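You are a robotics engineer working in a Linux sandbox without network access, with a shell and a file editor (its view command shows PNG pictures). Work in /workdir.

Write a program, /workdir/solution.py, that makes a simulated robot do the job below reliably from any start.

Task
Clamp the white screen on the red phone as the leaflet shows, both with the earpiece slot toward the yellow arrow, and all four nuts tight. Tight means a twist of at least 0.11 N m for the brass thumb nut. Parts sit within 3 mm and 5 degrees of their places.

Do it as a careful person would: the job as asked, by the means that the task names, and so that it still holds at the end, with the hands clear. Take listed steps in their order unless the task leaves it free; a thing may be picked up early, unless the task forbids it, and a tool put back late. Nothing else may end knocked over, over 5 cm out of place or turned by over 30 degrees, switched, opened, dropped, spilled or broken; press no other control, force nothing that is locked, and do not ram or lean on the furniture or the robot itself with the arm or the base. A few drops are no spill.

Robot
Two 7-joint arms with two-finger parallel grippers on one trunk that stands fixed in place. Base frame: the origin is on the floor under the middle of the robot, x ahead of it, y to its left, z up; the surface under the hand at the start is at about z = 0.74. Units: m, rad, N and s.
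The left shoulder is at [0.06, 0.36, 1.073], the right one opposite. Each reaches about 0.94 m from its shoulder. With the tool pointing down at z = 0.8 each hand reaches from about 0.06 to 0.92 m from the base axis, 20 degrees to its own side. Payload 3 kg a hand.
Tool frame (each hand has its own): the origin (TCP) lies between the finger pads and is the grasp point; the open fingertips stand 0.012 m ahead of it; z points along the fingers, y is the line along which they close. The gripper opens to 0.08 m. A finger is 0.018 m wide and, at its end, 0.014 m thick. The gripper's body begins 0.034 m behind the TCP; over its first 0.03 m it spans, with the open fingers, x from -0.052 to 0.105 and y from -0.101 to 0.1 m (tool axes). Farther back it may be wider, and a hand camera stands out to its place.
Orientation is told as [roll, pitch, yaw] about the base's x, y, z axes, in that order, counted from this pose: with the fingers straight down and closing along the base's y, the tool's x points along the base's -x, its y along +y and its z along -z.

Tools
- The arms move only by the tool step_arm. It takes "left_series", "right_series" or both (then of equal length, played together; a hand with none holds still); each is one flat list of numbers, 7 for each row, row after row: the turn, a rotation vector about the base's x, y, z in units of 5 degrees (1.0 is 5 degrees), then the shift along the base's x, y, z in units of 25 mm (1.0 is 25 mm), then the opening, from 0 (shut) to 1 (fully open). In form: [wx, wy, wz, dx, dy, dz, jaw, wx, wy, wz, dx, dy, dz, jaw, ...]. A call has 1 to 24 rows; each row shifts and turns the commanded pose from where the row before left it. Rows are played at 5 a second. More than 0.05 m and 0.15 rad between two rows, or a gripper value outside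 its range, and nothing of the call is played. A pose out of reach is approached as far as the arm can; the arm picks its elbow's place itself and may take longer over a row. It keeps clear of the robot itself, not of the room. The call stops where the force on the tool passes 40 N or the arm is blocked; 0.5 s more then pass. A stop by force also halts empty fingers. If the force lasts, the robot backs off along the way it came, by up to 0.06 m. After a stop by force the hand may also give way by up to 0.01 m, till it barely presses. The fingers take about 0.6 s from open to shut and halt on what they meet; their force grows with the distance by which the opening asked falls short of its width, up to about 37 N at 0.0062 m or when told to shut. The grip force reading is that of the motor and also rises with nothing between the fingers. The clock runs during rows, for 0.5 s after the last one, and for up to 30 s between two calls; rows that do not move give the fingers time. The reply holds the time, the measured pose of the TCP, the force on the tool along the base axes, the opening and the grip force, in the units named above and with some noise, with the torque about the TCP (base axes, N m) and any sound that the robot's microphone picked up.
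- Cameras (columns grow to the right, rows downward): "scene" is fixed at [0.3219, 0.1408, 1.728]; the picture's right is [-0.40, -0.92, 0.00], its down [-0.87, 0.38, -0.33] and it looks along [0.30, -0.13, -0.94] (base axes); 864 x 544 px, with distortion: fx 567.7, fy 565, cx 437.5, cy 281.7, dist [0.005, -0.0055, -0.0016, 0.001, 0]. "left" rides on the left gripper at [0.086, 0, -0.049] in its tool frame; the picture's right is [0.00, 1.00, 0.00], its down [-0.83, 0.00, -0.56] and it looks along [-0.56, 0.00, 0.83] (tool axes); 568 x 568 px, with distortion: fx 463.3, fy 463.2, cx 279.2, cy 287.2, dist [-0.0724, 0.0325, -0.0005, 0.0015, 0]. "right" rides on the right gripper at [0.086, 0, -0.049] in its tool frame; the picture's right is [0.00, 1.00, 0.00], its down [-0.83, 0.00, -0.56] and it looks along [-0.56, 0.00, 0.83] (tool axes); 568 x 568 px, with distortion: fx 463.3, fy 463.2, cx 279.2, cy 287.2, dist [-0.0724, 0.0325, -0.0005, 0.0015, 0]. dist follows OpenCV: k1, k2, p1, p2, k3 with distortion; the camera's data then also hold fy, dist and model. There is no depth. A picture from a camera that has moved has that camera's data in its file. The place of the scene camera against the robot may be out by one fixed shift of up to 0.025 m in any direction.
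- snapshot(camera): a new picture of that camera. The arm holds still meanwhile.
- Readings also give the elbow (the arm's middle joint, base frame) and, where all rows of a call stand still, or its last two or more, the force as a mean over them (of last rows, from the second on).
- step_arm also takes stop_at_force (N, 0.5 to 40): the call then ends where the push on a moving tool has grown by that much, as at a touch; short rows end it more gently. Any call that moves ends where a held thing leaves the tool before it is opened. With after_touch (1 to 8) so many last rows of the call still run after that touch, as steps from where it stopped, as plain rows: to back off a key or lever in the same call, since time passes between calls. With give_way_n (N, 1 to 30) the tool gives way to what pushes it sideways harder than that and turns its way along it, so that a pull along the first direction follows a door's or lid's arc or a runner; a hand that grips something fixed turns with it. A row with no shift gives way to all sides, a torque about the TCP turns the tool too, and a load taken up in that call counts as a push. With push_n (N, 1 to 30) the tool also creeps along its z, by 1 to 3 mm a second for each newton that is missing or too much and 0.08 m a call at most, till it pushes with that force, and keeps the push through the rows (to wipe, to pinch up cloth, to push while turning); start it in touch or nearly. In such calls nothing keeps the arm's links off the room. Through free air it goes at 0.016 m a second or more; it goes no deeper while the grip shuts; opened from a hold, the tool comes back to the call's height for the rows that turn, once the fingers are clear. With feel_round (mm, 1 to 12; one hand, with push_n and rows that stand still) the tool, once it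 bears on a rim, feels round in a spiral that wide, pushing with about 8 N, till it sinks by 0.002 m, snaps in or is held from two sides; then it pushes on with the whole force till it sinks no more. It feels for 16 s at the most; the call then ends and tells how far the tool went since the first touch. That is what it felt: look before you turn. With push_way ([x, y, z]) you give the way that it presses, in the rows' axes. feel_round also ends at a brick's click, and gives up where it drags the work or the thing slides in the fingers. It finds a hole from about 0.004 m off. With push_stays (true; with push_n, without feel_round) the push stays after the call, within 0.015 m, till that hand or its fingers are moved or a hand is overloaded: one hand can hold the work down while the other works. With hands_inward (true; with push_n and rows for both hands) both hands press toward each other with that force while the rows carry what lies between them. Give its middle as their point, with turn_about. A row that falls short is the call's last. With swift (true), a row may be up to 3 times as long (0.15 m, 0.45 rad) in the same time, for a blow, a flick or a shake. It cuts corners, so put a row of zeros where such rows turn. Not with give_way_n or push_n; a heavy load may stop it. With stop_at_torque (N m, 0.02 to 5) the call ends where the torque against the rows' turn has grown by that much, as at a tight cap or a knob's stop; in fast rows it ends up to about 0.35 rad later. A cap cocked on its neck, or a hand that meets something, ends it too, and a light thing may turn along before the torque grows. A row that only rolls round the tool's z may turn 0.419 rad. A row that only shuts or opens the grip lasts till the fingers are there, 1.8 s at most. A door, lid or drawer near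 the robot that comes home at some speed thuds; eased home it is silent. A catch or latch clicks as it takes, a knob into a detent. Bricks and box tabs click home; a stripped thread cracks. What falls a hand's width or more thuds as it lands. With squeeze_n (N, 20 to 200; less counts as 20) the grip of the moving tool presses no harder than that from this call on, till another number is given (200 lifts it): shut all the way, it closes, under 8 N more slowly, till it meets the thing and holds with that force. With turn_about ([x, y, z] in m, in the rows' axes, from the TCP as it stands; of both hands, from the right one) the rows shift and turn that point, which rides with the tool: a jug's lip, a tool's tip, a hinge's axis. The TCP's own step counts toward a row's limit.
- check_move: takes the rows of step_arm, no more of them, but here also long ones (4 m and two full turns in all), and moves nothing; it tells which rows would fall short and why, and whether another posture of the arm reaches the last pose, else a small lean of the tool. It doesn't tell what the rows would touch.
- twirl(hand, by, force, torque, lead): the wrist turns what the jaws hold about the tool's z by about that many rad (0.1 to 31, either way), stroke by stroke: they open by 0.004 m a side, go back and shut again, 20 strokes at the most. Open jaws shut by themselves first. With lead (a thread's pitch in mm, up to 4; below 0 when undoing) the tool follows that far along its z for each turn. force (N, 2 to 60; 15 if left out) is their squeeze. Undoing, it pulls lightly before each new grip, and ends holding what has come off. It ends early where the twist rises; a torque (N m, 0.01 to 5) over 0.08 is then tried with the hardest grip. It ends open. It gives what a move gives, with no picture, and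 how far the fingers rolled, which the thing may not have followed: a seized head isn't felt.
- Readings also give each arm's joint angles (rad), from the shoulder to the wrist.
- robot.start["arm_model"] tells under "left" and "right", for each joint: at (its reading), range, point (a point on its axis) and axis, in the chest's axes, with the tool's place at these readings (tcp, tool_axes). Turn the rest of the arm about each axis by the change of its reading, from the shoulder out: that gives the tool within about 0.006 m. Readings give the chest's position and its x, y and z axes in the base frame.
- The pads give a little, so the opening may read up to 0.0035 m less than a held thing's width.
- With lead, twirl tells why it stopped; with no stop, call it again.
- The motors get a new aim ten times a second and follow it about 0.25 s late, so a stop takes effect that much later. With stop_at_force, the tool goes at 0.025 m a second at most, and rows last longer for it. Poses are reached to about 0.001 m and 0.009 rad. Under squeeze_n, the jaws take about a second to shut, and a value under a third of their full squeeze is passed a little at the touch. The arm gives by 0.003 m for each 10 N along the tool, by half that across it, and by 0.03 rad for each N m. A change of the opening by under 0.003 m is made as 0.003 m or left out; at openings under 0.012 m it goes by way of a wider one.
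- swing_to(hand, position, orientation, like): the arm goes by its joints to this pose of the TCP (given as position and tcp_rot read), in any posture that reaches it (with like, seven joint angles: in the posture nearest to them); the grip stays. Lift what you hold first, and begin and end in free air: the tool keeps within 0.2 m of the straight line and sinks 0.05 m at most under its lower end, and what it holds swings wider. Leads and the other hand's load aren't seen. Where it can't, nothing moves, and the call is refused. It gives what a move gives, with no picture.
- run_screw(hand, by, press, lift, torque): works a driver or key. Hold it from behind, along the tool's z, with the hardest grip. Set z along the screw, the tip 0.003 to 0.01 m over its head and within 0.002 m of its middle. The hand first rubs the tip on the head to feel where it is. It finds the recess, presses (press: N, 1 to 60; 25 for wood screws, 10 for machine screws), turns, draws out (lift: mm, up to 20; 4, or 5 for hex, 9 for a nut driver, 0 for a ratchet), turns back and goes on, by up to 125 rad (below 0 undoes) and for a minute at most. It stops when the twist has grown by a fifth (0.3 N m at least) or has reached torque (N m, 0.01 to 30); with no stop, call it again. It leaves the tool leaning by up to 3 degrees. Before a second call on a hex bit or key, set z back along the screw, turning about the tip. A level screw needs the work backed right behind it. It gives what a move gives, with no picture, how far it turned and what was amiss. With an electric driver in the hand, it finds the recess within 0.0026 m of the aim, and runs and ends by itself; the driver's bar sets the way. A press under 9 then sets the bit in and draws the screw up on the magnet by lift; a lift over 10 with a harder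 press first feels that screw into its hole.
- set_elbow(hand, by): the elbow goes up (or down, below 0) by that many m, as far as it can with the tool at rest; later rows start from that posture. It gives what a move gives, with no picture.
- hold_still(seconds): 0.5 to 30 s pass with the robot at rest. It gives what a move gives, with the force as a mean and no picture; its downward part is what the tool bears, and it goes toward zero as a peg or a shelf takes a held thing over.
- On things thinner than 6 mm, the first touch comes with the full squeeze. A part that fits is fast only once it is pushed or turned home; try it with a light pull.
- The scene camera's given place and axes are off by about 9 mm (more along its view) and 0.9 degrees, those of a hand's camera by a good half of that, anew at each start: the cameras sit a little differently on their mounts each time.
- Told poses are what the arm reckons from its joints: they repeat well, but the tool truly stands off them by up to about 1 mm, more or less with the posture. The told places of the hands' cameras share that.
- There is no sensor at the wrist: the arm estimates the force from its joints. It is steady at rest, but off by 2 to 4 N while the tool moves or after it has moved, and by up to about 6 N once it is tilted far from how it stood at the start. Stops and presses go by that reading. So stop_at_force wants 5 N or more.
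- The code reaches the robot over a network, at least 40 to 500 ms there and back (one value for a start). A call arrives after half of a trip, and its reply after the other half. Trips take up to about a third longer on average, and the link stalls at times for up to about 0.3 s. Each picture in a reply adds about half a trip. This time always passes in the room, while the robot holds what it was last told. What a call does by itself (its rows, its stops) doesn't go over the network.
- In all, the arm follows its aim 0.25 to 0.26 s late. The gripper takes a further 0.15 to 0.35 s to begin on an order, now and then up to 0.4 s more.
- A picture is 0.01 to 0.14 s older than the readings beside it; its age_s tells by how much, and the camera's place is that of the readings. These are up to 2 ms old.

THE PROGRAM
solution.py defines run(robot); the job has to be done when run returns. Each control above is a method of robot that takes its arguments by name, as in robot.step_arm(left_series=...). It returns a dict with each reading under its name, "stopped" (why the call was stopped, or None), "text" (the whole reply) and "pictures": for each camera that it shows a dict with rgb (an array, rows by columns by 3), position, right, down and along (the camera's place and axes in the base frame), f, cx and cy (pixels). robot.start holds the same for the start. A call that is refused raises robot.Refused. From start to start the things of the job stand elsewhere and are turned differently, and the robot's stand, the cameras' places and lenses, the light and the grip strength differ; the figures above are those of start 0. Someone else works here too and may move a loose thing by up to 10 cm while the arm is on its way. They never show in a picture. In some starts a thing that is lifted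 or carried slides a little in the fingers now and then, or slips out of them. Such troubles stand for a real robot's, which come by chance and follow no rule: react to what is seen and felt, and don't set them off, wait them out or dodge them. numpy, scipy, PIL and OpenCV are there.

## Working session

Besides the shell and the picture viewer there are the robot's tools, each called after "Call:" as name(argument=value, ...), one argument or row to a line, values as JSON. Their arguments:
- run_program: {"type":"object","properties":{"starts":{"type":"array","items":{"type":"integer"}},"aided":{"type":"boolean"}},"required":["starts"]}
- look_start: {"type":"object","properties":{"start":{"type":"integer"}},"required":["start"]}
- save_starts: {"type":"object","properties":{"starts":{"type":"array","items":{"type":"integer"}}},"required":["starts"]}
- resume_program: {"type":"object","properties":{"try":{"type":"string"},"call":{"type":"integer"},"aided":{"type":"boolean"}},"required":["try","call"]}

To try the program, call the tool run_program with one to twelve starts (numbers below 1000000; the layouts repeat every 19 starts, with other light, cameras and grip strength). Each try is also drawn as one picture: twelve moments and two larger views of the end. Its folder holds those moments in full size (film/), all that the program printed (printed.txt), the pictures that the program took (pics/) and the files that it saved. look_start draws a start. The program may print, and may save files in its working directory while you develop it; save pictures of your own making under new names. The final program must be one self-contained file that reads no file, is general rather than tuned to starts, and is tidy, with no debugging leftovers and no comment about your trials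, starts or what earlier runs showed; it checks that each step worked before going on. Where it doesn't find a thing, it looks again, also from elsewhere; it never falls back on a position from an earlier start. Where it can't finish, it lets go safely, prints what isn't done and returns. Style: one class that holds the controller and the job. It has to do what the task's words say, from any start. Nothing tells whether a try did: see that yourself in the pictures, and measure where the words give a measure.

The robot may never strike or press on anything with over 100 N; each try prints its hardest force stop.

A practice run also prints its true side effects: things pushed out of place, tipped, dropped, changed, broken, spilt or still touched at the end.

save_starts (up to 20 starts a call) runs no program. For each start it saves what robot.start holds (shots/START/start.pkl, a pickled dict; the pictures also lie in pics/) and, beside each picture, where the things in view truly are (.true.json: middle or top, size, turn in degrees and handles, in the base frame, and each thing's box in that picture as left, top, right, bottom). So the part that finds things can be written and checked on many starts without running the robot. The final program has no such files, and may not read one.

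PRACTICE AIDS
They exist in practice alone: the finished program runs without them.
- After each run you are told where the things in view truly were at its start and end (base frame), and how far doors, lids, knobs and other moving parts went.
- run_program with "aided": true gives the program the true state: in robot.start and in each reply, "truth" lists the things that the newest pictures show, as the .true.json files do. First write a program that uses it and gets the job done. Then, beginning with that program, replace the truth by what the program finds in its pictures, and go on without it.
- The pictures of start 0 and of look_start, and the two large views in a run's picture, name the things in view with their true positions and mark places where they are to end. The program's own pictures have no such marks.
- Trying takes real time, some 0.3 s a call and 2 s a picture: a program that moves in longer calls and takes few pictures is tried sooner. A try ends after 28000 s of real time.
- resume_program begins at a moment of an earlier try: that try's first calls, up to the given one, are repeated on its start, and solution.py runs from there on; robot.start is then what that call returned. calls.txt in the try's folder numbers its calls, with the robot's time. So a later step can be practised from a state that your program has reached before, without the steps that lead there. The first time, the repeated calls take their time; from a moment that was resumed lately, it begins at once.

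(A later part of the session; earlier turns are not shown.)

```bash
cd /workdir && cat dev/src/h_job*
```

```text
    # ------------------------------------------------------------------ handling

    def lower(self, goal, beyond=0.0015, step=0.002):
        """Go down to a pose until something is met; returns how far above the pose the tool ended."""
        self.move(shifted(goal, -beyond * UP), step=step, stop_at_force=6)
        return self.tool()[2, 3] - goal[2, 3]

    def rise(self, by=0.0):
        """Straight up, to the height at which the fingers pass over the clamp or by that much."""
        self.aim[self.hand] = tool = self.tool()
        self.free_move(shifted(tool, UP * max(by, 0 if by else self.clamp[2, 3] + 0.09 - tool[2, 3])))

    def pick(self, part, take):
        """Check from above that the part is still there, then take it."""
        self.use(take.hand)
        kind, planned = part.kind, self.clamp @ part.pose
        self.gap[self.hand] = take.gap
        self.travel(shifted(take.tool, 0.075 * UP))
        leeway = np.abs(np.array([(0.005, 0.005, 0.05), (0.003, 0.003, 0.0003)]) @ planned[:3, :3]).ravel() + 1e-4
        place, support = self.fit(kind, planned, [self.picture()], leeway, (0.003, 0.002, 0.001, 0.001), self.screens(part))
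        part.measured = False
        if support < FAINT:
            raise RuntimeError(f"the {kind} is no longer where it was")
        turn = 0 if kind == "nut" else turn_of(place @ np.linalg.inv(planned))[2]
        change = pose((*place[:2, 3], 0), turn * UP) @ pose((*-planned[:2, 3], 0))
        part.pose = np.linalg.inv(self.clamp) @ change @ planned
        tool = change @ take.tool
        self.free_move(shifted(tool, 0.065 * UP))
        grazes = self.hand_room(self.hand, shifted(tool, -0.0015 * UP)[None], take.gap, self.obstacles(part))[0][0] < 0
        height = self.lower(tool, 0.003 * grazes, 0.003)
        if height > 0.003:
            tips = self.fingers(np.linalg.inv(self.clamp) @ self.tool() @ pose(0.008 * UP), take.gap)[:2]
            part.snags = part.snags + [(place, half * (0.7, 0.5, 0.6)) for place, half in tips]
            raise RuntimeError(f"the fingers met something beside the {kind}")
        if self.state["stopped"]:
            tool[2, 3] += height + 0.0004
        self.settle(tool)
        hold = np.linalg.inv(self.tool()) @ tool @ take.hold
        self.set_gap(0, squeeze_n=20 if kind in GENTLE else 200)
        gap = self.reading("finger_gap")
        if not take.width * np.cos(take.askew) - 0.0045 < gap < (take.gap - 0.005 if take.askew > 0.3 else take.width + 0.002):
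            raise RuntimeError(f"the fingers did not close on the {kind}")
        hold[1, 3] = take.hold[1, 3]
        self.held, part.hold, part.seat, part.snags = part, hold, None, []
        self.rise(0.012)

    def check_hold(self):
        """See how the held part lies in the fingers, in case it has slid. A very small slide is mostly the camera's error."""
        part, view = self.held, self.picture()
        leeway = np.abs(np.array([(0.004, 0.08, 0.004), (0.004, 0.0007, 0.002)]) @ part.hold[:3, :3]).ravel()
        fits = []
        for pitch, slide in product((0, -0.12, 0.12, -0.3, 0.3), (0, -0.004, 0.004, -0.009, 0.009)):
            guess = view.tool @ pose((slide, 0, 0), (0, pitch, 0)) @ part.hold
            fits.append(self.fit(part.kind, guess, [view], leeway, (0.003, 0.002, 0.001, 0.0006), []))
            if fits[0][1] > SURE + 0.1:
                break
        place, support = max(fits, key=lambda fit: fit[1])
        if support > LIKELY:
            change = np.linalg.inv(view.tool) @ place
            pitch = turn_of(change @ np.linalg.inv(part.hold))[1]
            slid = change[0, 3] - part.hold[0, 3]
            slid *= slid ** 2 / (slid ** 2 + 0.002 ** 2)
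            part.hold = (pose((part.hold[0, 3] + slid, part.hold[1, 3], change[2, 3]), (0, pitch, 0))
                         @ pose(turn=turn_of(part.hold)))

    def tool_for(self, goal):
        return self.clamp @ goal.pose @ np.linalg.inv(self.held.hold)

    def let_go(self, place):
        """Open the fingers a little and rise; the part is then at the place.

        Jaws that lean to one side first ease their grip and move off that way and upward,
        which tips a leaning part over.
        """
        part, self.held = self.held, None
        part.pose, part.measured = place, False
        self.aim[self.hand] = tool = self.tool()
        width = self.reading("finger_gap")
        if abs(tool[2, 1]) > 0.25:
            self.set_gap(width + 0.0045)
            way = -np.sign(tool[2, 1]) * unit(tool[:3, 1] * (1, 1, 0))
            self.move(shifted(tool, 0.016 * way + 0.009 * UP), step=0.003)
        self.set_gap(width + 0.011)
        self.move(shifted(self.aim[self.hand], 0.012 * UP), step=0.004)
        self.rise()

    def put_down(self, goal):
        """Lay the held part on the bench."""
        self.travel(shifted(self.tool_for(goal), 0.04 * UP))
        self.check_hold()
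        tool = self.tool_for(goal)
        if np.isinf(self.strain(self.hand, tool[None], self.reading("finger_gap"), self.obstacles(), -0.002)[0]):
            tool = shifted(self.aim[self.hand], -0.04 * UP)
        self.free_move(shifted(tool, 0.02 * UP))
        self.lower(tool, 0.001, 0.003)
        self.let_go(np.linalg.inv(self.clamp) @ self.tool() @ self.held.hold)

    def slide(self, part, plan):
        """Press lightly on a part and draw it along; where it will drop, the hand follows it down if there is room."""
        self.use(plan.hand)
        self.gap[self.hand] = 0.004
        self.travel(shifted(plan.tool, 0.015 * UP))
        self.lower(plan.tool, 0.012)
        part.measured, part.snags = False, []
        start = self.aim[self.hand]
        if plan.follows:
            self.move(shifted(start, plan.way), step=0.006, push_n=6)
        else:
            self.move(shifted(start, -0.002 * UP), shifted(start, plan.way - 0.002 * UP), step=0.004)
        part.pose = np.linalg.inv(self.clamp) @ shifted(self.clamp @ part.pose, (self.tool() - start)[:3, 3] * (1, 1, 0))
        self.rise()

    def sink(self, tool, slack):
        """Lower the held part onto studs, feeling round for them if it catches; True if it came near the pose."""
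        if self.lower(tool, 0.001) > slack:
            self.play(np.array([self.aim[self.hand]] * 3), push_n=6, feel_round=3)
        return self.tool()[2, 3] - tool[2, 3] < slack

    def lay_in(self, goal):
        """Put the held layer between the guides, or the held bar over its studs.

        Where it catches, the end that was pushed up shows which way to go, and the sides are tried in turn.
        A layer that has tipped in the fingers comes level again as it is pressed down.
        """
        part, bar = self.held, self.held.kind == "bar"
        underside = goal.pose[2, 3] - SIZE[part.kind][2] / 2
        catch = max((STUD_TOP if bar else GUIDE_TOP) - underside, 0)
        self.carry(shifted(self.tool_for(goal), (STUD_TOP + 0.01 - underside) * UP))
        self.check_hold()
        above = catch + 0.004
        for along, aside in ((0, 0), (0, 1), (0, -1), (1, 0), (-1, 0), (0, 2), (0, -2), (2, 0), (-2, 0)):
            tool = self.tool_for(goal)
            tool = shifted(tool, tool[:3, :3] @ (part.drift + 0.0007 * along, 0.0007 * aside, 0) * (1, 1, 0))
            if np.isinf(self.strain(self.hand, tool[None], self.reading("finger_gap") + 0.008,
                                    self.obstacles(), -0.004)[0]):
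                raise RuntimeError(f"the {part.kind} has slid too far in the fingers")
            self.free_move(shifted(tool, above * UP))
            self.settle(shifted(tool, above * UP))
            if self.sink(tool, 0.008) if bar else self.lower(tool) < np.clip(0.4 * catch, 0.002, 0.004):
                self.let_go(goal.pose)
                part.seat = goal.seat
                return
            before = part.hold
            self.rise(0.008 if bar else 0.003)
            self.check_hold()
            tipped = turn_of(part.hold @ np.linalg.inv(before))[1]
            if not bar:
                slid = part.hold[0, 3] - before[0, 3]
                part.hold = shifted(before, (slid * (abs(slid) > 0.001), 0, 0))
                part.drift = np.clip(part.drift - 0.0006 * np.sign(tipped) * (abs(tipped) > 0.03), -0.0015, 0.0015)
                above = min(self.tool()[2, 3] - tool[2, 3], catch + 0.004)
        raise RuntimeError(f"the {part.kind} does not go into its seat")

    def twirl(self, by, torque, force):
        """Turn the nut between the fingers; returns how far they rolled and whether the twist rose.

        A wrist that is left near the end of its range is rolled back afterwards.
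        """
        self.state = self.robot.twirl(hand=self.hand, by=by, force=force, torque=torque, lead=LEAD)
        outcome = float(self.state.get("fingers rolled", 0)), "twist" in (self.state["stopped"] or "")
        self.aim[self.hand], self.gap[self.hand] = self.tool(), float(self.reading("finger_gap"))
        wrist = self.reading("joint angles")[6] + WRIST_MIDDLE
        if abs(wrist) > WRIST_RANGE - 0.3:
            back = 0.13 * np.sign(wrist) * SIDE[self.hand]
            self.play(self.tool() @ pose(turn=np.outer(back * np.arange(1, 9), UP)))
        return outcome

    def screw_on(self, goal):
        """Set the held nut on its stud and run it down until it bears."""
        nut = self.held
        entry = THREAD_START - (goal.pose[2, 3] - SIZE["nut"][2] / 2)
        self.carry(shifted(self.tool_for(goal), (entry + 0.015) * UP))
        self.check_hold()
        if abs(nut.hold[0, 3]) > 0.0025 or nut.hold[2, 2] > -0.996:
            raise RuntimeError("the nut has slid in the fingers")
        nut.hold = pose(nut.hold[:3, 3], swing(nut.hold[:3, 2], -UP)) @ pose(turn=turn_of(nut.hold))
        tool = shifted(self.tool_for(goal), entry * UP)
        self.free_move(shifted(tool, 0.009 * UP))
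        self.settle(shifted(tool, 0.009 * UP))
        if not self.sink(tool, 0.0023):
            raise RuntimeError("the nut does not find its stud")
        self.aim[self.hand] = self.tool()
        self.held, nut.pose, nut.seat = None, goal.pose, goal.seat
        self.run_down(nut)

    def run_down(self, nut):
        """Twirl the nut between the fingers until it bears, keeping the hand over its stud and level with it."""
        lowest = (self.clamp @ self.seat_of("nut", nut.seat))[:3, 3] + NUT_HOLD * UP
        height, total = self.tool()[2, 3] - lowest[2], 0.0
        while total < 50:
            turned, bears = self.twirl(22 if total else 3, SNUG, 15)
            if bears:
                break
            total += max(turned, 3)
            off = lowest + UP * max(height - total / (2 * np.pi) * LEAD / 1000, 0) - self.tool()[:3, 3]
            if length(off) > 0.001:
                self.settle(shifted(self.tool(), off))
        self.rise()

    def reach_round(self, nut, seat):
        """Put the open fingers round a nut that is on its stud."""
        hold = pose(NUT_HOLD * UP) @ DOWN
        goals = self.in_base(self.goals("nut", seat))
        plans = [self.transfer([SimpleNamespace(hand=hand, tool=self.aim[hand], hold=hold, width=SIZE["nut"][0],
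                                                cost=0.3 * (hand != self.hand))], goals, self.obstacles(nut))
                 for hand in SIDE]
        if not any(plans):
            raise LookupError("neither hand gets at a nut on its stud")
        plan = min(filter(None, plans), key=lambda plan: plan.cost)
        self.use(plan.take.hand)
        place = plan.goal.local.pose
        tool = self.clamp @ shifted(place, UP * (nut.pose[2, 3] - place[2, 3])) @ np.linalg.inv(hold)
        self.gap[self.hand] = SIZE["nut"][0] + 0.012
        self.travel(shifted(tool, 0.025 * UP))
        if self.lower(tool, 0, 0.004) > 0.003:
            raise RuntimeError("the fingers met something beside a nut")
        self.settle(tool)

    @staticmethod
    def matches(kind, place, seat):
        """Whether a measured pose is that of a seat."""
        error = np.linalg.inv(seat) @ place
        turn = angle_between(error[:3, 2], UP) if kind == "nut" else length(turn_of(error))
        return length(error[:3, 3]) < 0.0028 and turn < 0.08

    def settled_in(self, part, seat):
        """Whether a measured part lies in a seat; if so it is noted as being there."""
        for goal in self.goals(part.kind, seat):
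            if self.matches(part.kind, part.pose, goal.pose):
                part.pose, part.seat = goal.pose, seat
                return True
        return False

    def on_stud(self, nut, seat):
        """Whether a measured nut sits on the thread of a stud, however far down."""
        off = nut.pose[:3, 3] - self.seat_of("nut", seat)[:3, 3]
        return (nut.measured and length(off[:2]) < 0.0035 and nut.pose[2, 2] > 0.95
                and 0 < nut.pose[2, 3] - STACK_TOP < THREAD_START + 0.0105 - STACK_TOP)

    def seated(self, part):
        """Whether the cameras show a part in its seat; if not, its pose is measured anew."""
        seat = self.clamp @ part.pose
        boxes = self.leaflet_boxes() + self.clamp_boxes()
        place, support = self.fit(part.kind, seat, [self.picture()], (0.005, 0.005, 0.02, 0.001, 0.001, 0.001),
                                  (0.002, 0.001, 0.001), boxes)
        if support > SURE and self.matches(part.kind, place, seat):
            return True
        self.follow_clamp()
        part.measured = False
        return self.look(part) and self.settled_in(part, part.seat)

    def run_further(self, nut, seat):
        """Run down a nut that is on a stud but still too high; False if it isn't there."""
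        for _ in range(3):
            if not self.on_stud(nut, seat):
                return False
            self.reach_round(nut, seat)
            nut.pose, nut.seat = self.seat_of("nut", seat), seat
            self.run_down(nut)
            if self.seated(nut):
                return True
            nut.seat = None
        raise LookupError("a nut does not run down its stud")

    def put_aside(self):
        """Lay the held part down at the handiest free spot."""
        part, boxes = self.held, self.obstacles()
        take = SimpleNamespace(hand=self.hand, tool=self.tool(), hold=part.hold, cost=0, width=self.reading("finger_gap"))
        for spot in self.free_spots(part, boxes)[:200]:
            plan = self.transfer([take], self.in_base(self.releases(part.kind, spot, np.pi)), boxes)
            if plan:
                return self.put_down(plan.goal.local)
        raise LookupError(f"there is no room to put the {part.kind} down")

    def recover(self):
        """After a mishap: get the hand up and empty, find what has fallen, and see whether the clamp has moved."""
        touched = self.hand and length(self.tool()[:2, 3] - self.clamp[:2, 3]) < 0.2
        for _ in range(4):
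            try:
                if self.held:
                    self.rise()
                    self.put_aside()
                elif self.hand:
                    self.aim[self.hand] = self.tool()
                    self.set_gap(max(self.gap[self.hand], self.reading("finger_gap") + 0.011))
                    self.rise()
                if self.dropped:
                    self.rise(0.04)
                    self.measure(self.dropped)
                    self.dropped = None
                return self.follow_clamp() if touched else None
            except RuntimeError as mishap:
                print(mishap)
        raise LookupError("the hand does not come free")

    def attempt(self, step, *arguments):
        """Do a step and return what it gives; after a mishap, recover and return None."""
        try:
            return step(*arguments)
        except (RuntimeError, ValueError, self.robot.Refused) as mishap:
            print(mishap)
            self.recover()
            return None

    # ------------------------------------------------------------------- the job

    def loose(self, kind=None):
        return [part for part in self.parts if part.seat is None and kind in (None, part.kind)]

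    def measure(self, part):
        if not part.measured and (part.pose is None or not self.look(part)):
            self.search(part)

    def plan(self, part, seat):
        boxes = self.obstacles(part)
        return self.direct(part, self.clamp @ part.pose, seat, boxes) or self.detour(part, seat, boxes)

    def carry_out(self, part, plan):
        self.pick(part, plan.take)
        goal = plan.goal.local
        if goal.seat is None:
            self.put_down(goal)
        elif part.kind == "nut":
            self.screw_on(goal)
        else:
            self.lay_in(goal)

    def choose(self, kind, seat):
        """The loose part of a kind that is easiest to bring to a seat, and the hand to look at it with."""
        options = []
        for part in self.loose(kind):
            if part.pose is None:
                self.search(part)
            place, boxes = self.clamp @ part.pose, self.obstacles(part)
            plan = self.direct(part, place, seat, boxes)
            takes = [take for hand in SIDE for take in self.takes(hand, part, place, boxes)[:1]]
            take = plan.take if plan else min(takes, key=lambda take: take.cost, default=None)
            cost = plan.cost - 0.5 * part.measured if plan else 20 + take.cost if take else 100
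            cost -= 200 * self.on_clamp(place)
            options.append((cost, part, take.hand if take else self.hand))
        return min(options, key=lambda option: option[0])[1:]

    def make_room(self, part):
        """Where a part can't be taken as it lies: slide it clear, or put aside a loose neighbour that is in the way."""
        plan = self.slide_way(part, self.obstacles(part))
        if plan:
            return self.slide(part, plan)
        place = self.clamp @ part.pose
        others = [other for other in self.others(part) if other.seat is None]
        for other in sorted(others, key=lambda other: length(other.pose[:2, 3] - part.pose[:2, 3]))[:3]:
            boxes = self.obstacles(part, other)
            if any(self.takes(hand, part, place, boxes) for hand in SIDE) or self.slide_way(part, boxes):
                self.measure(other)
                plan = self.detour(other, 0, self.obstacles(other) + [self.part_box(part, 0.03)])
                if plan:
                    return self.carry_out(other, plan)
        part.measured, part.snags = False, []
        raise RuntimeError(f"the hands can't get at the {part.kind}")

    def free_seats(self, kind):
        taken = [part.seat for part in self.parts if part.kind == kind]
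        return [seat for seat in range(COUNT[kind]) if seat not in taken]

    def advance(self, kind):
        """Bring one part of a kind nearer to a seat: into it if that can be done, else to a better place."""
        seats = self.free_seats(kind)
        part, hand = self.choose(kind, seats[0])
        if hand:
            self.use(hand)
        self.measure(part)
        if any(self.run_further(part, seat) if kind == "nut" else self.settled_in(part, seat) for seat in seats):
            return
        plan = self.plan(part, seats[0])
        if plan is None:
            return self.make_room(part)
        self.carry_out(part, plan)
        if part.seat is not None and not self.seated(part):
            part.seat = None
            print(f"the {kind} is not in its seat")

    def install(self, kind):
        """Fill the seats of a kind of part."""
        for filled in range(COUNT[kind]):
            self.attempts = 0
            while COUNT[kind] - len(self.free_seats(kind)) <= filled:
                self.attempts += 1
                if self.attempts > ATTEMPTS:
                    raise LookupError(f"a {kind} could not be fitted")
                self.attempt(self.advance, kind)
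        self.attempts = 0

    def free_nut(self, nut):
        """Move a nut if the hands would no longer get at it once the clamp is full; True if nothing is left to do."""
        later, place = self.obstacles(nut) + self.assembly(), self.clamp @ nut.pose
        takes = [take for hand in SIDE for take in self.takes(hand, nut, place, later)]
        if takes and min(take.cost for take in takes) < 2.0 and not self.on_clamp(place):
            return True
        self.measure(nut)
        plan = self.detour(nut, 0, self.obstacles(nut))
        if plan:
            self.carry_out(nut, plan)
        elif self.on_clamp(self.clamp @ nut.pose):
            self.make_room(nut)
        else:
            return True
        return False

    def free_the_nuts(self):
        for nut in self.loose("nut"):
            for _ in range(ATTEMPTS):
                if self.attempt(self.free_nut, nut):
                    break

    def twist(self, nut, torque):
        """Turn a seated nut on; True if the twist rose to the torque."""
        self.reach_round(nut, nut.seat)
        reached = self.twirl(8, torque, 60)[1]
        self.rise()
        return reached

    def tighten(self):
        """Tighten the nuts crosswise, twice round, in case one has eased another. A weak grip gets a lower aim."""
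        self.follow_clamp()
        for nut in 2 * sorted((part for part in self.parts if part.kind == "nut"), key=lambda nut: nut.seat):
            if not any(self.attempt(self.twist, nut, torque) for torque in TIGHT):
                raise LookupError(f"nut no. {nut.seat + 1} does not come tight")

    def run(self):
        steps = [("finding the clamp and the parts", self.survey), ("freeing the nuts", self.free_the_nuts)]
        steps += [(f"fitting the {kind}" + "s" * (count > 1), partial(self.install, kind)) for kind, count in COUNT.items()]
        steps.append(("tightening the nuts", self.tighten))
        try:
            while steps:
                steps[0][1]()
                print("done:", steps.pop(0)[0])
        except Exception as trouble:
            print(f"stopped, since {trouble}; not done: " + ", ".join(name for name, _ in steps))
        self.finish()

    def finish(self):
        """Leave the hands empty and clear."""
        try:
            if self.held:
                self.recover()
            if self.hand:
                self.park(self.hand)
        except Exception as trouble:
            print(f"not done: clearing the hands, since {trouble}")


def run(robot):
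    ScreenClampJob(robot).run()
```

```bash
cd /workdir && cat dev/src/b_motion* dev/src/c_view* dev/src/d_fit*
```

```text
class ScreenClampJob:
    """The controller and the job."""

    def __init__(self, robot):
        self.robot = robot
        self.state = robot.start
        self.hand = None
        self.aim = {hand: self.tool(hand) for hand in SIDE}
        self.gap = dict.fromkeys(SIDE, FULL_GAP)
        self.mount = {hand: np.linalg.inv(self.tool(hand))
                      @ self.told_place(robot.start["pictures"][hand]) for hand in SIDE}
        self.lens = {camera: np.eye(4) for camera in (*SIDE, "scene")}
        self.outlines = {kind: outline(kind) for kind in LOOKS}
        self.clamp = None
        self.clamp_for = {}
        self.nudge = np.eye(4)
        self.arrow = np.zeros(3)
        self.leaflet = pose((0, LEAFLET_FOOT, 0))
        self.parts = []
        self.rests = {}
        self.held = None
        self.dropped = None
        self.attempts = 0
        self.chance = np.random.default_rng(0)

    # ---------------------------------------------------------------- the room

    def floor(self):
        return [block(BOARD, self.clamp), block(TABLE, self.clamp)]

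    @staticmethod
    def floor_height(points):
        """The height of the bare bench under points of the clamp's frame."""
        x, y = points[..., 0], points[..., 1]
        return np.where((x > BOARD[0]) & (x < BOARD[1]) & (y > BOARD[2]) & (y < BOARD[3]), 0, -BOARD_THICKNESS)

    def leaflet_boxes(self):
        foot = self.clamp @ self.leaflet
        wide = LEAFLET_HALF_WIDTH + 0.004
        span = 2 * LEAFLET_SLANT * np.sin(LEAFLET_LEAN)
        return [block((-wide, wide, -0.002, 0.05, 0, LEAFLET_SLANT + 0.005),
                      foot @ pose(turn=(-LEAFLET_LEAN, 0, 0))),
                block((-wide, wide, -0.05, 0.002, 0, LEAFLET_SLANT + 0.005),
                      foot @ pose((0, span, 0), (LEAFLET_LEAN, 0, 0)))]

    def clamp_boxes(self):
        limits = [(-0.09, 0.09, -0.056, 0.056, 0, SIZE["clamp"][2])]
        for x, y in STUDS:
            limits.append((x - 0.0065, x + 0.0065, y - 0.0065, y + 0.0065, 0, SHOULDER_TOP))
            limits.append((x - 0.003, x + 0.003, y - 0.003, y + 0.003, 0, STUD_TOP))
            for xs, ys in (((0.0626, 0.0676), (0.0203, 0.0296)), ((0.0533, 0.0626), (0.0296, 0.0346))):
                limits.append((*np.sort(np.sign(x) * np.array(xs)),
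                               *np.sort(np.sign(y) * np.array(ys)), 0, GUIDE_TOP))
        return [block(limit, self.clamp @ self.nudge) for limit in limits]

    def part_box(self, part, margin=0.0):
        """A part's box; the poses of parts are kept in the clamp's frame."""
        return self.clamp @ part.pose, np.array(SIZE[part.kind]) / 2 + margin

    def others(self, *but):
        return [part for part in self.parts
                if part.pose is not None and not any(part is other for other in (self.held, *but))]

    def screens(self, part, above=-0.0005):
        """What hides a part from a camera, or must not be taken for it; other parts count that far above their tops."""
        kind = part and part.kind
        return self.leaflet_boxes() + self.clamp_boxes() + [
            self.part_box(other, (0.004, 0.004, 0.004 if other.kind == kind else above)) for other in self.others(part)]

    def obstacles(self, but=None, nor=None):
        """The boxes that a hand must keep off while it deals with a part; the two of the floor come first."""
        ribs = [block((x - 0.005, x + 0.005, -0.026, 0.026, 0, RIB_HEIGHT), self.clamp @ rest)
                for rest in self.rests.values() for x in (-RIB_ASIDE, RIB_ASIDE)]
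        snags = [(self.clamp @ place, half) for place, half in but.snags] if but else []
        return (self.floor() + self.leaflet_boxes() + self.clamp_boxes() + ribs + snags
                + [self.part_box(part) for part in self.others(but, nor)] + [block(NEXT_STATION, self.clamp)])

    # ----------------------------------------------------------------- the arms

    def tool(self, hand=None):
        """The measured pose of a hand's tool."""
        hand = hand or self.hand
        roll, pitch, yaw = self.state[hand + "_tcp_rot"]
        return shifted(heading(yaw, pitch, roll), self.state[hand + "_position"])

    def reading(self, name):
        return np.array(self.state[f"{self.hand}_{name}"])

    @staticmethod
    def posture(hand, tools):
        """For tool poses: the wrist's place, the reach to spare, the yaw, the lean and the last joint."""
        shoulder = SHOULDER * (1, SIDE[hand], 1)
        axis = tools[..., :3, 2]
        flange = tools[..., :3, 3] - WRIST_BACK * axis - shoulder
        wrist = flange - WRIST_ASIDE * unit(flange - axis * dot(flange, axis)[..., None])
        lean = swing(-UP, axis)
        upright = pose(turn=-lean) @ tools @ DOWN
        middle = np.arctan2(flange[..., 1], flange[..., 0]) - SIDE[hand] * WRIST_MIDDLE
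        twist = wrapped(np.arctan2(upright[..., 1, 0], upright[..., 0, 0]) - middle)
        return SimpleNamespace(wrist=wrist + shoulder, spare=ARM_LENGTH - length(wrist),
                               yaw=middle + twist, lean=lean, twist=twist)

    def reaches(self, hand, tools, spare=0.002):
        arm = self.posture(hand, tools)
        return (arm.spare > spare) & (np.abs(arm.twist) < WRIST_RANGE)

    @staticmethod
    def fingers(tools, gap):
        """The boxes of the two finger tips and then of the two finger roots."""
        return [(tools @ pose(np.multiply.outer(side * (gap + thick) / 2, (0, 1, 0)) + (0, 0, (back + front) / 2)),
                 np.array([wide, thick, front - back]) / 2)
                for wide, thick, back, front in ((0.018, 0.014, -0.008, TIP), (0.022, 0.026, -0.034, -0.008))
                for side in (-1, 1)]

    def hand_room(self, hand, tools, gap, boxes):
        """The least gap to the boxes at each tool pose: that of the finger tips and that of the rest."""
        solids = self.fingers(tools, gap) + [(tools @ frame, half) for frame, half in map(block, HAND)]
        solids.append((pose(self.posture(hand, tools).wrist), np.full(3, 0.06)))
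        gaps = [room(frames, half, boxes, 0.016) for frames, half in solids]
        return np.min(gaps[:2], 0), np.min(gaps[2:], 0)

    def between(self, hand, start, end, step):
        """Tool poses from start to end, turning the way that the wrist can."""
        one, two = self.posture(hand, start), self.posture(hand, end)
        turn = abs(two.yaw - one.yaw) + length(two.lean - one.lean)
        count = int(max(length(end[:3, 3] - start[:3, 3]) / step, turn / 0.13)) + 1
        share = np.arange(1, count + 1)[:, None] / count
        place = start[:3, 3] + share * (end[:3, 3] - start[:3, 3])
        return (pose(place, one.lean + share * (two.lean - one.lean))
                @ heading(one.yaw + share[:, 0] * (two.yaw - one.yaw)))

    def along(self, hand, corners, step):
        return np.concatenate([self.between(hand, a, b, step) for a, b in zip(corners, corners[1:])])

    def play(self, tools, **options):
        """Send the working hand through the poses; returns why it stopped, or None."""
        hand = self.hand
        for first in range(0, len(tools), 24):
            after = tools[first:first + 24]
            before = np.concatenate([self.aim[hand][None], after[:-1]])
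            rows = np.column_stack([turn_of(after @ np.linalg.inv(before)) / np.radians(5),
                                    (after[:, :3, 3] - before[:, :3, 3]) / 0.025,
                                    np.full(len(after), self.gap[hand] / FULL_GAP)])
            self.state = self.robot.step_arm(**{hand + "_series": rows.ravel().tolist()}, **options)
            self.aim[hand] = after[-1]
            if self.state["stopped"] or self.miss(after[-1]) > 0.0025:
                self.aim[hand] = self.tool()
            if self.held and ("left the tool" in (self.state["stopped"] or "") or self.reading("finger_gap") < 0.004):
                self.lose_held()
            if self.state["stopped"]:
                return self.state["stopped"]
        return None

    def lose_held(self):
        """The held part has slipped out: it is to be looked for under the hand."""
        part, self.held = self.held, None
        place = np.linalg.inv(self.clamp) @ self.tool() @ part.hold
        part.pose, part.measured = pose((*place[:2, 3], 0.02), yaw_of(place) * UP), False
        self.dropped = part
        raise RuntimeError(f"the {part.kind} slipped out")

    def miss(self, goal):
        """How far the tool is from a pose, with its turn counted at 5 cm."""
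        tool = self.tool()
        return max(length(tool[:3, 3] - goal[:3, 3]), 0.05 * length(turn_of(tool @ np.linalg.inv(goal))))

    def move(self, *corners, step=0.035, **options):
        return self.play(self.along(self.hand, [self.aim[self.hand], *corners], step), **options)

    def free_move(self, *corners, step=0.035):
        """A move that must meet nothing."""
        for _ in range(3):
            stopped = self.move(*corners, step=step)
            if stopped:
                raise RuntimeError(f"the {self.hand} arm stopped: {stopped}")
            if self.miss(corners[-1]) < 0.0025:
                return
            corners = corners[-1:]
        raise RuntimeError(f"the {self.hand} arm fell short")

    def settle(self, goal):
        """Work the last fraction of a millimetre off."""
        for _ in range(4):
            if self.miss(goal) < 0.0004:
                return
            tool, aim = self.tool(), self.aim[self.hand]
            aim = pose(aim[:3, 3] + 0.6 * (goal[:3, 3] - tool[:3, 3]),
                       0.6 * turn_of(goal @ np.linalg.inv(tool))) @ pose(turn=turn_of(aim))
            self.play(np.array([aim, aim]))
            self.aim[self.hand] = goal

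    def set_gap(self, gap, **options):
        self.gap[self.hand] = min(gap, FULL_GAP)
        return self.play(np.array([self.aim[self.hand]] * 2), **options)

    def travel(self, goal):
        """Go up, across and on to the goal, by the lowest way that is clear."""
        hand, start, boxes = self.hand, self.aim[self.hand], self.obstacles()
        best = None
        for height, back in product((0.04, 0.06, 0.09, 0.11, 0.14, 0.2)[0 if self.held else 2:], (0.0, 0.06, 0.14)):
            lifts = [self.clamp[2, 3] + height - end[2, 3] for end in (start, goal)]
            ends = [shifted(start, UP * max(lifts[0], 0)), shifted(goal, UP * (lifts[1] if self.held else max(lifts[1], 0)))]
            pulled = [shifted(end, -back * self.clamp[:3, 1]) for end in ends] if back else []
            corners = [ends[0], *pulled, ends[1]]
            tools = self.along(hand, corners, 0.02)
            clear = np.min(self.hand_room(hand, tools, self.reading("finger_gap") if self.held else self.gap[hand], boxes))
            if self.held:
                clear = min(clear, room(tools @ self.held.hold, np.array(SIZE[self.held.kind]) / 2, boxes).min())
            if self.posture(hand, tools).spare.min() < -0.003:
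                clear -= 0.02
            if best is None or clear > best[0]:
                best = clear, corners
            if clear > 0.008:
                break
        self.free_move(*best[1], goal)

    def carry(self, goal):
        """Bring the held part over the clamp: low along the bench, then up, and in from the nearest open side."""
        x, y, _ = carried(np.linalg.inv(self.clamp), (goal @ self.held.hold)[:3, 3])
        reach = 0.1 + SIZE[self.held.kind][0 if self.held.kind in LAYERS else 1] / 2
        ways = [(reach - x, 0, 0), (-reach - x, 0, 0), (0, -0.09 - y, 0)][:3 if self.held.kind == "nut" else 2]
        gates = np.array([shifted(goal, self.clamp[:3, :3] @ way) for way in ways])
        cost = self.strain(self.hand, gates, self.reading("finger_gap"), self.obstacles())
        cost = np.where(np.isfinite(cost), length(gates[:, :2, 3] - self.tool()[:2, 3]), np.inf)
        if np.isfinite(cost.min()):
            self.travel(gates[np.argmin(cost)])
            self.free_move(goal)
        else:
            self.travel(goal)

    def park(self, hand):
        """Take a hand out of the way of the other one and of the scene camera."""
        self.hand = hand
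        home = shifted(heading(0.0), (0.42, 0.6 * SIDE[hand], 1.02))
        if self.clamp is None:
            self.free_move(home)
        else:
            self.travel(shifted(heading(0.0), (0.5, 0.3 * SIDE[hand], 0.95)))
            self.free_move(home)
        self.hand = None

    def use(self, hand):
        """Make a hand the working one."""
        if self.hand != hand:
            if self.hand:
                self.park(self.hand)
            self.hand = hand
            self.clamp = self.clamp_for.get(hand, self.clamp)
        if self.clamp is not None and np.abs(self.reading("joint angles")[[0, 2]]).max() > 1.5:
            self.unwind()

    def unwind(self):
        """An arm that picks its own elbow can wind its shoulder up, which costs it reach: swing it back."""
        self.travel(shifted(heading(0.0), EASY_PLACE * (1, SIDE[self.hand], 1)))
        try:
            self.state = self.robot.swing_to(hand=self.hand, position=self.reading("position").tolist(),
                                             orientation=self.reading("tcp_rot").tolist(), like=EASY_JOINTS)
        except self.robot.Refused:
            self.state = self.robot.set_elbow(hand=self.hand, by=0.3)
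        self.aim[self.hand] = self.tool()

    # -------------------------------------------------------------- the cameras

    @staticmethod
    def told_place(shot):
        axes = np.array([shot["right"], shot["down"], shot["along"]]).T
        return pose(shot["position"], Rotation.from_matrix(axes).as_rotvec())

    def picture(self, camera=None):
        camera = camera or self.hand
        shot = self.robot.snapshot(camera=camera)["pictures"][camera]
        view = SimpleNamespace(camera=camera, shot=shot, told=self.told_place(shot), fingers=[],
                               image=np.log(cv2.GaussianBlur(shot["rgb"].astype("f4"), (0, 0), 0.9) + 25))
        view.grey = np.median(view.image[::8, ::8], (0, 1))
        if camera in SIDE:
            view.tool = view.told @ np.linalg.inv(self.mount[camera])
            view.fingers = self.fingers(view.tool, self.state[camera + "_finger_gap"])
        return view

    def picture_from(self, goal):
        """Go and take a picture; it will do even if the arm falls short."""
        self.gap[self.hand] = FULL_GAP
        try:
            self.travel(goal)
        except RuntimeError:
            if self.state["stopped"]:
                raise
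        return self.picture()

    def eye(self, view):
        """Where a picture was truly taken from."""
        return view.told @ self.lens[view.camera]

    def viewpoint(self, hand, target, distance, earlier=(), but=None):
        """A clear tool pose from which the camera sees the target, unlike the earlier ones."""
        yaw, pitch = np.array(list(product(np.arange(24) * np.pi / 12, (-0.4, -0.15, 0.1, 0.3)))).T
        tools = heading(yaw, pitch)
        tools = shifted(tools, target - tools[:, :3, :3] @ carried(self.mount[hand], (0, 0, distance)))
        eyes = (tools @ self.mount[hand])[:, :3, 3]
        boxes = self.obstacles(but)
        good = self.reaches(hand, tools, 0.02) & (tools[:, 2, 3] > self.clamp[2, 3] + 0.075)
        good &= np.min(self.hand_room(hand, tools, FULL_GAP, boxes), 0) > 0.015
        arm, now = self.posture(hand, tools), self.posture(hand, self.aim[hand])
        cost = 0.15 * np.abs(arm.yaw - now.yaw) + np.abs(pitch - 0.15) + 0.1 * np.abs(arm.twist)
        for offset in ((0.015, 0, 0), (-0.015, 0, 0), (0, 0.015, 0), (0, -0.015, 0)):
            cost += 0.5 * blocked(target + offset + 0.008 * UP, eyes, boxes[2:])
        for view in earlier:
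            cost += 4 * np.maximum(0.45 - angle_between(eyes - target, view.told[:3, 3] - target), 0)
        return tools[np.argmin(np.where(good, cost, np.inf))] if good.any() else None

    def pixels(self, view, points):
        eye, shot = self.eye(view), view.shot
        local = (points - eye[:3, 3]) @ eye[:3, :3]
        x, y = np.moveaxis(np.clip(local[..., :2] / np.maximum(local[..., 2:], 1e-3), -1.5, 1.5), -1, 0)
        k1, k2, p1, p2, k3 = shot.get("dist", np.zeros(5))
        r = x * x + y * y
        gain = 1 + r * (k1 + r * (k2 + r * k3))
        u = shot["f"] * (x * gain + 2 * p1 * x * y + p2 * (r + 2 * x * x)) + shot["cx"]
        v = shot.get("fy", shot["f"]) * (y * gain + p1 * (r + 2 * y * y) + 2 * p2 * x * y) + shot["cy"]
        return u.astype("f4"), v.astype("f4")

    def colours(self, view, points):
        """The picture's log colours at a grid of points; nan outside the picture."""
        return cv2.remap(view.image, *self.pixels(view, points), cv2.INTER_LINEAR, borderValue=(np.nan,) * 3)

    def edges(self, view, kind, place, reach, boxes):
        """For each visible edge point of a thing: how far off the picture shows an edge."""
        eye = self.eye(view)[:3, 3]
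        model = self.outlines[kind]
        local = carried(np.linalg.inv(place), eye)
        sight = unit(local - model[:, 0])
        one, two = dot(sight, model[:, 2]), dot(sight, model[:, 3])
        bend = dot(model[:, 2], model[:, 3])
        crease = (np.minimum(one, two) > 0) & (bend < 0.999)
        keep = (np.maximum(one, two) > 0.02) & ~(crease & (bend > 0.5))
        if kind == "nut":
            waist = COLLAR_HEIGHT - SIZE["nut"][2] / 2
            passes = model[:, 0] + sight * ((waist - model[:, 0, 2]) / np.maximum(sight[:, 2], 1e-3))[:, None]
            keep &= (model[:, 0, 2] > waist - 1e-4) | (length(passes[:, :2]) > SIZE["nut"][0] / 2 + 0.0005)
        keep[0] |= not keep.any()
        points, tangents = carried(place, model[keep, 0]), model[keep, 1] @ place[:3, :3].T
        across = unit(np.cross(points - eye, tangents))
        pixel = length(points - eye) / view.shot["f"]
        span = int(min(reach / np.median(pixel), 80)) + 3
        steps = np.arange(-span, span + 1)
        profile = self.colours(view, points[:, None] + (steps * pixel[:, None])[..., None] * across[:, None])
        slope = length(profile[:, 2:] - profile[:, :-2])
        seen = np.isfinite(slope[:, span - 3:span + 2]).all(1) & ~blocked(eye, points, view.fingers + boxes)
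        slope = np.nan_to_num(slope)
        before, here, after = slope[:, :-2], slope[:, 1:-1], slope[:, 2:]
        clear = (here >= before) * (here > after) * np.maximum(here - 0.02, 0) / (here + 0.08)
        best = np.argmax(clear * np.exp(-0.5 * (steps[2:-2] / (0.7 * span)) ** 2), 1)
        at = np.arange(len(best)), best
        fine = 0.5 * (after[at] - before[at]) / np.maximum(2 * here[at] - before[at] - after[at], 1e-6)
        return SimpleNamespace(points=points, across=across, pixel=pixel, clear=clear[at],
                               offset=steps[2:-2][best] + np.clip(fine, -0.5, 0.5),
                               weight=np.where(crease[keep], 0.4, 1.0) * seen)

    def fit(self, kind, guess, views, leeway, reaches, boxes, lens_leeway=(1e-7,) * 6):
        """Draw a thing's outline onto the edges in the views; returns its pose and how well it fits.

        The leeway says how far it may turn about, and shift along, its own axes.
        With a lens leeway, the place of the views' camera is corrected as well.
        """
        place, camera = guess, views[0].camera
        stiffness = 1 / np.array([*leeway, *lens_leeway]) ** 2
        for reach in reaches:
            found = [self.edges(view, kind, place, reach, boxes) for view in views]
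            slopes = np.vstack([
                np.hstack([sign * np.hstack([np.cross(f.points - frame[:3, 3], f.across) @ frame[:3, :3],
                                             f.across @ frame[:3, :3]])
                           for sign, frame in ((1, place), (-1, self.eye(view)))]) / f.pixel[:, None]
                for f, view in zip(found, views)])
            offset = np.concatenate([f.offset for f in found])
            weight = np.concatenate([f.weight * f.clear for f in found])
            scale = max(0.3 * reach / np.median(found[0].pixel), 0.7)
            gone = np.linalg.inv(guess) @ place
            lens = self.lens[camera] if max(lens_leeway) > 1e-6 else np.eye(4)
            pull = stiffness * np.concatenate([turn_of(gone), gone[:3, 3], turn_of(lens), lens[:3, 3]])
            step = np.zeros(12)
            for widen in (3, 2, 1, 1):
                trust = weight / (1 + ((offset - slopes @ step) / (widen * scale)) ** 2) / (2 * scale) ** 2
                step = np.linalg.solve(slopes.T @ (slopes * trust[:, None]) + np.diag(stiffness),
                                       slopes.T @ (trust * offset) - pull)
            place = place @ pose(step[3:6], step[:3])
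            self.lens[camera] = self.lens[camera] @ pose(step[9:], step[6:9])
        return place, self.support(kind, place, views, boxes)

    def support(self, kind, place, views, boxes):
        """The share of a thing's outline that the views bear out."""
        found = [self.edges(view, kind, place, 0.0006, boxes) for view in views]
        borne = sum(np.sum(f.weight * f.clear * np.exp(-0.5 * (f.offset / (0.8 + 0.0003 / f.pixel)) ** 2))
                    for f in found)
        return borne / (sum(f.weight.sum() for f in found) + 10)
```

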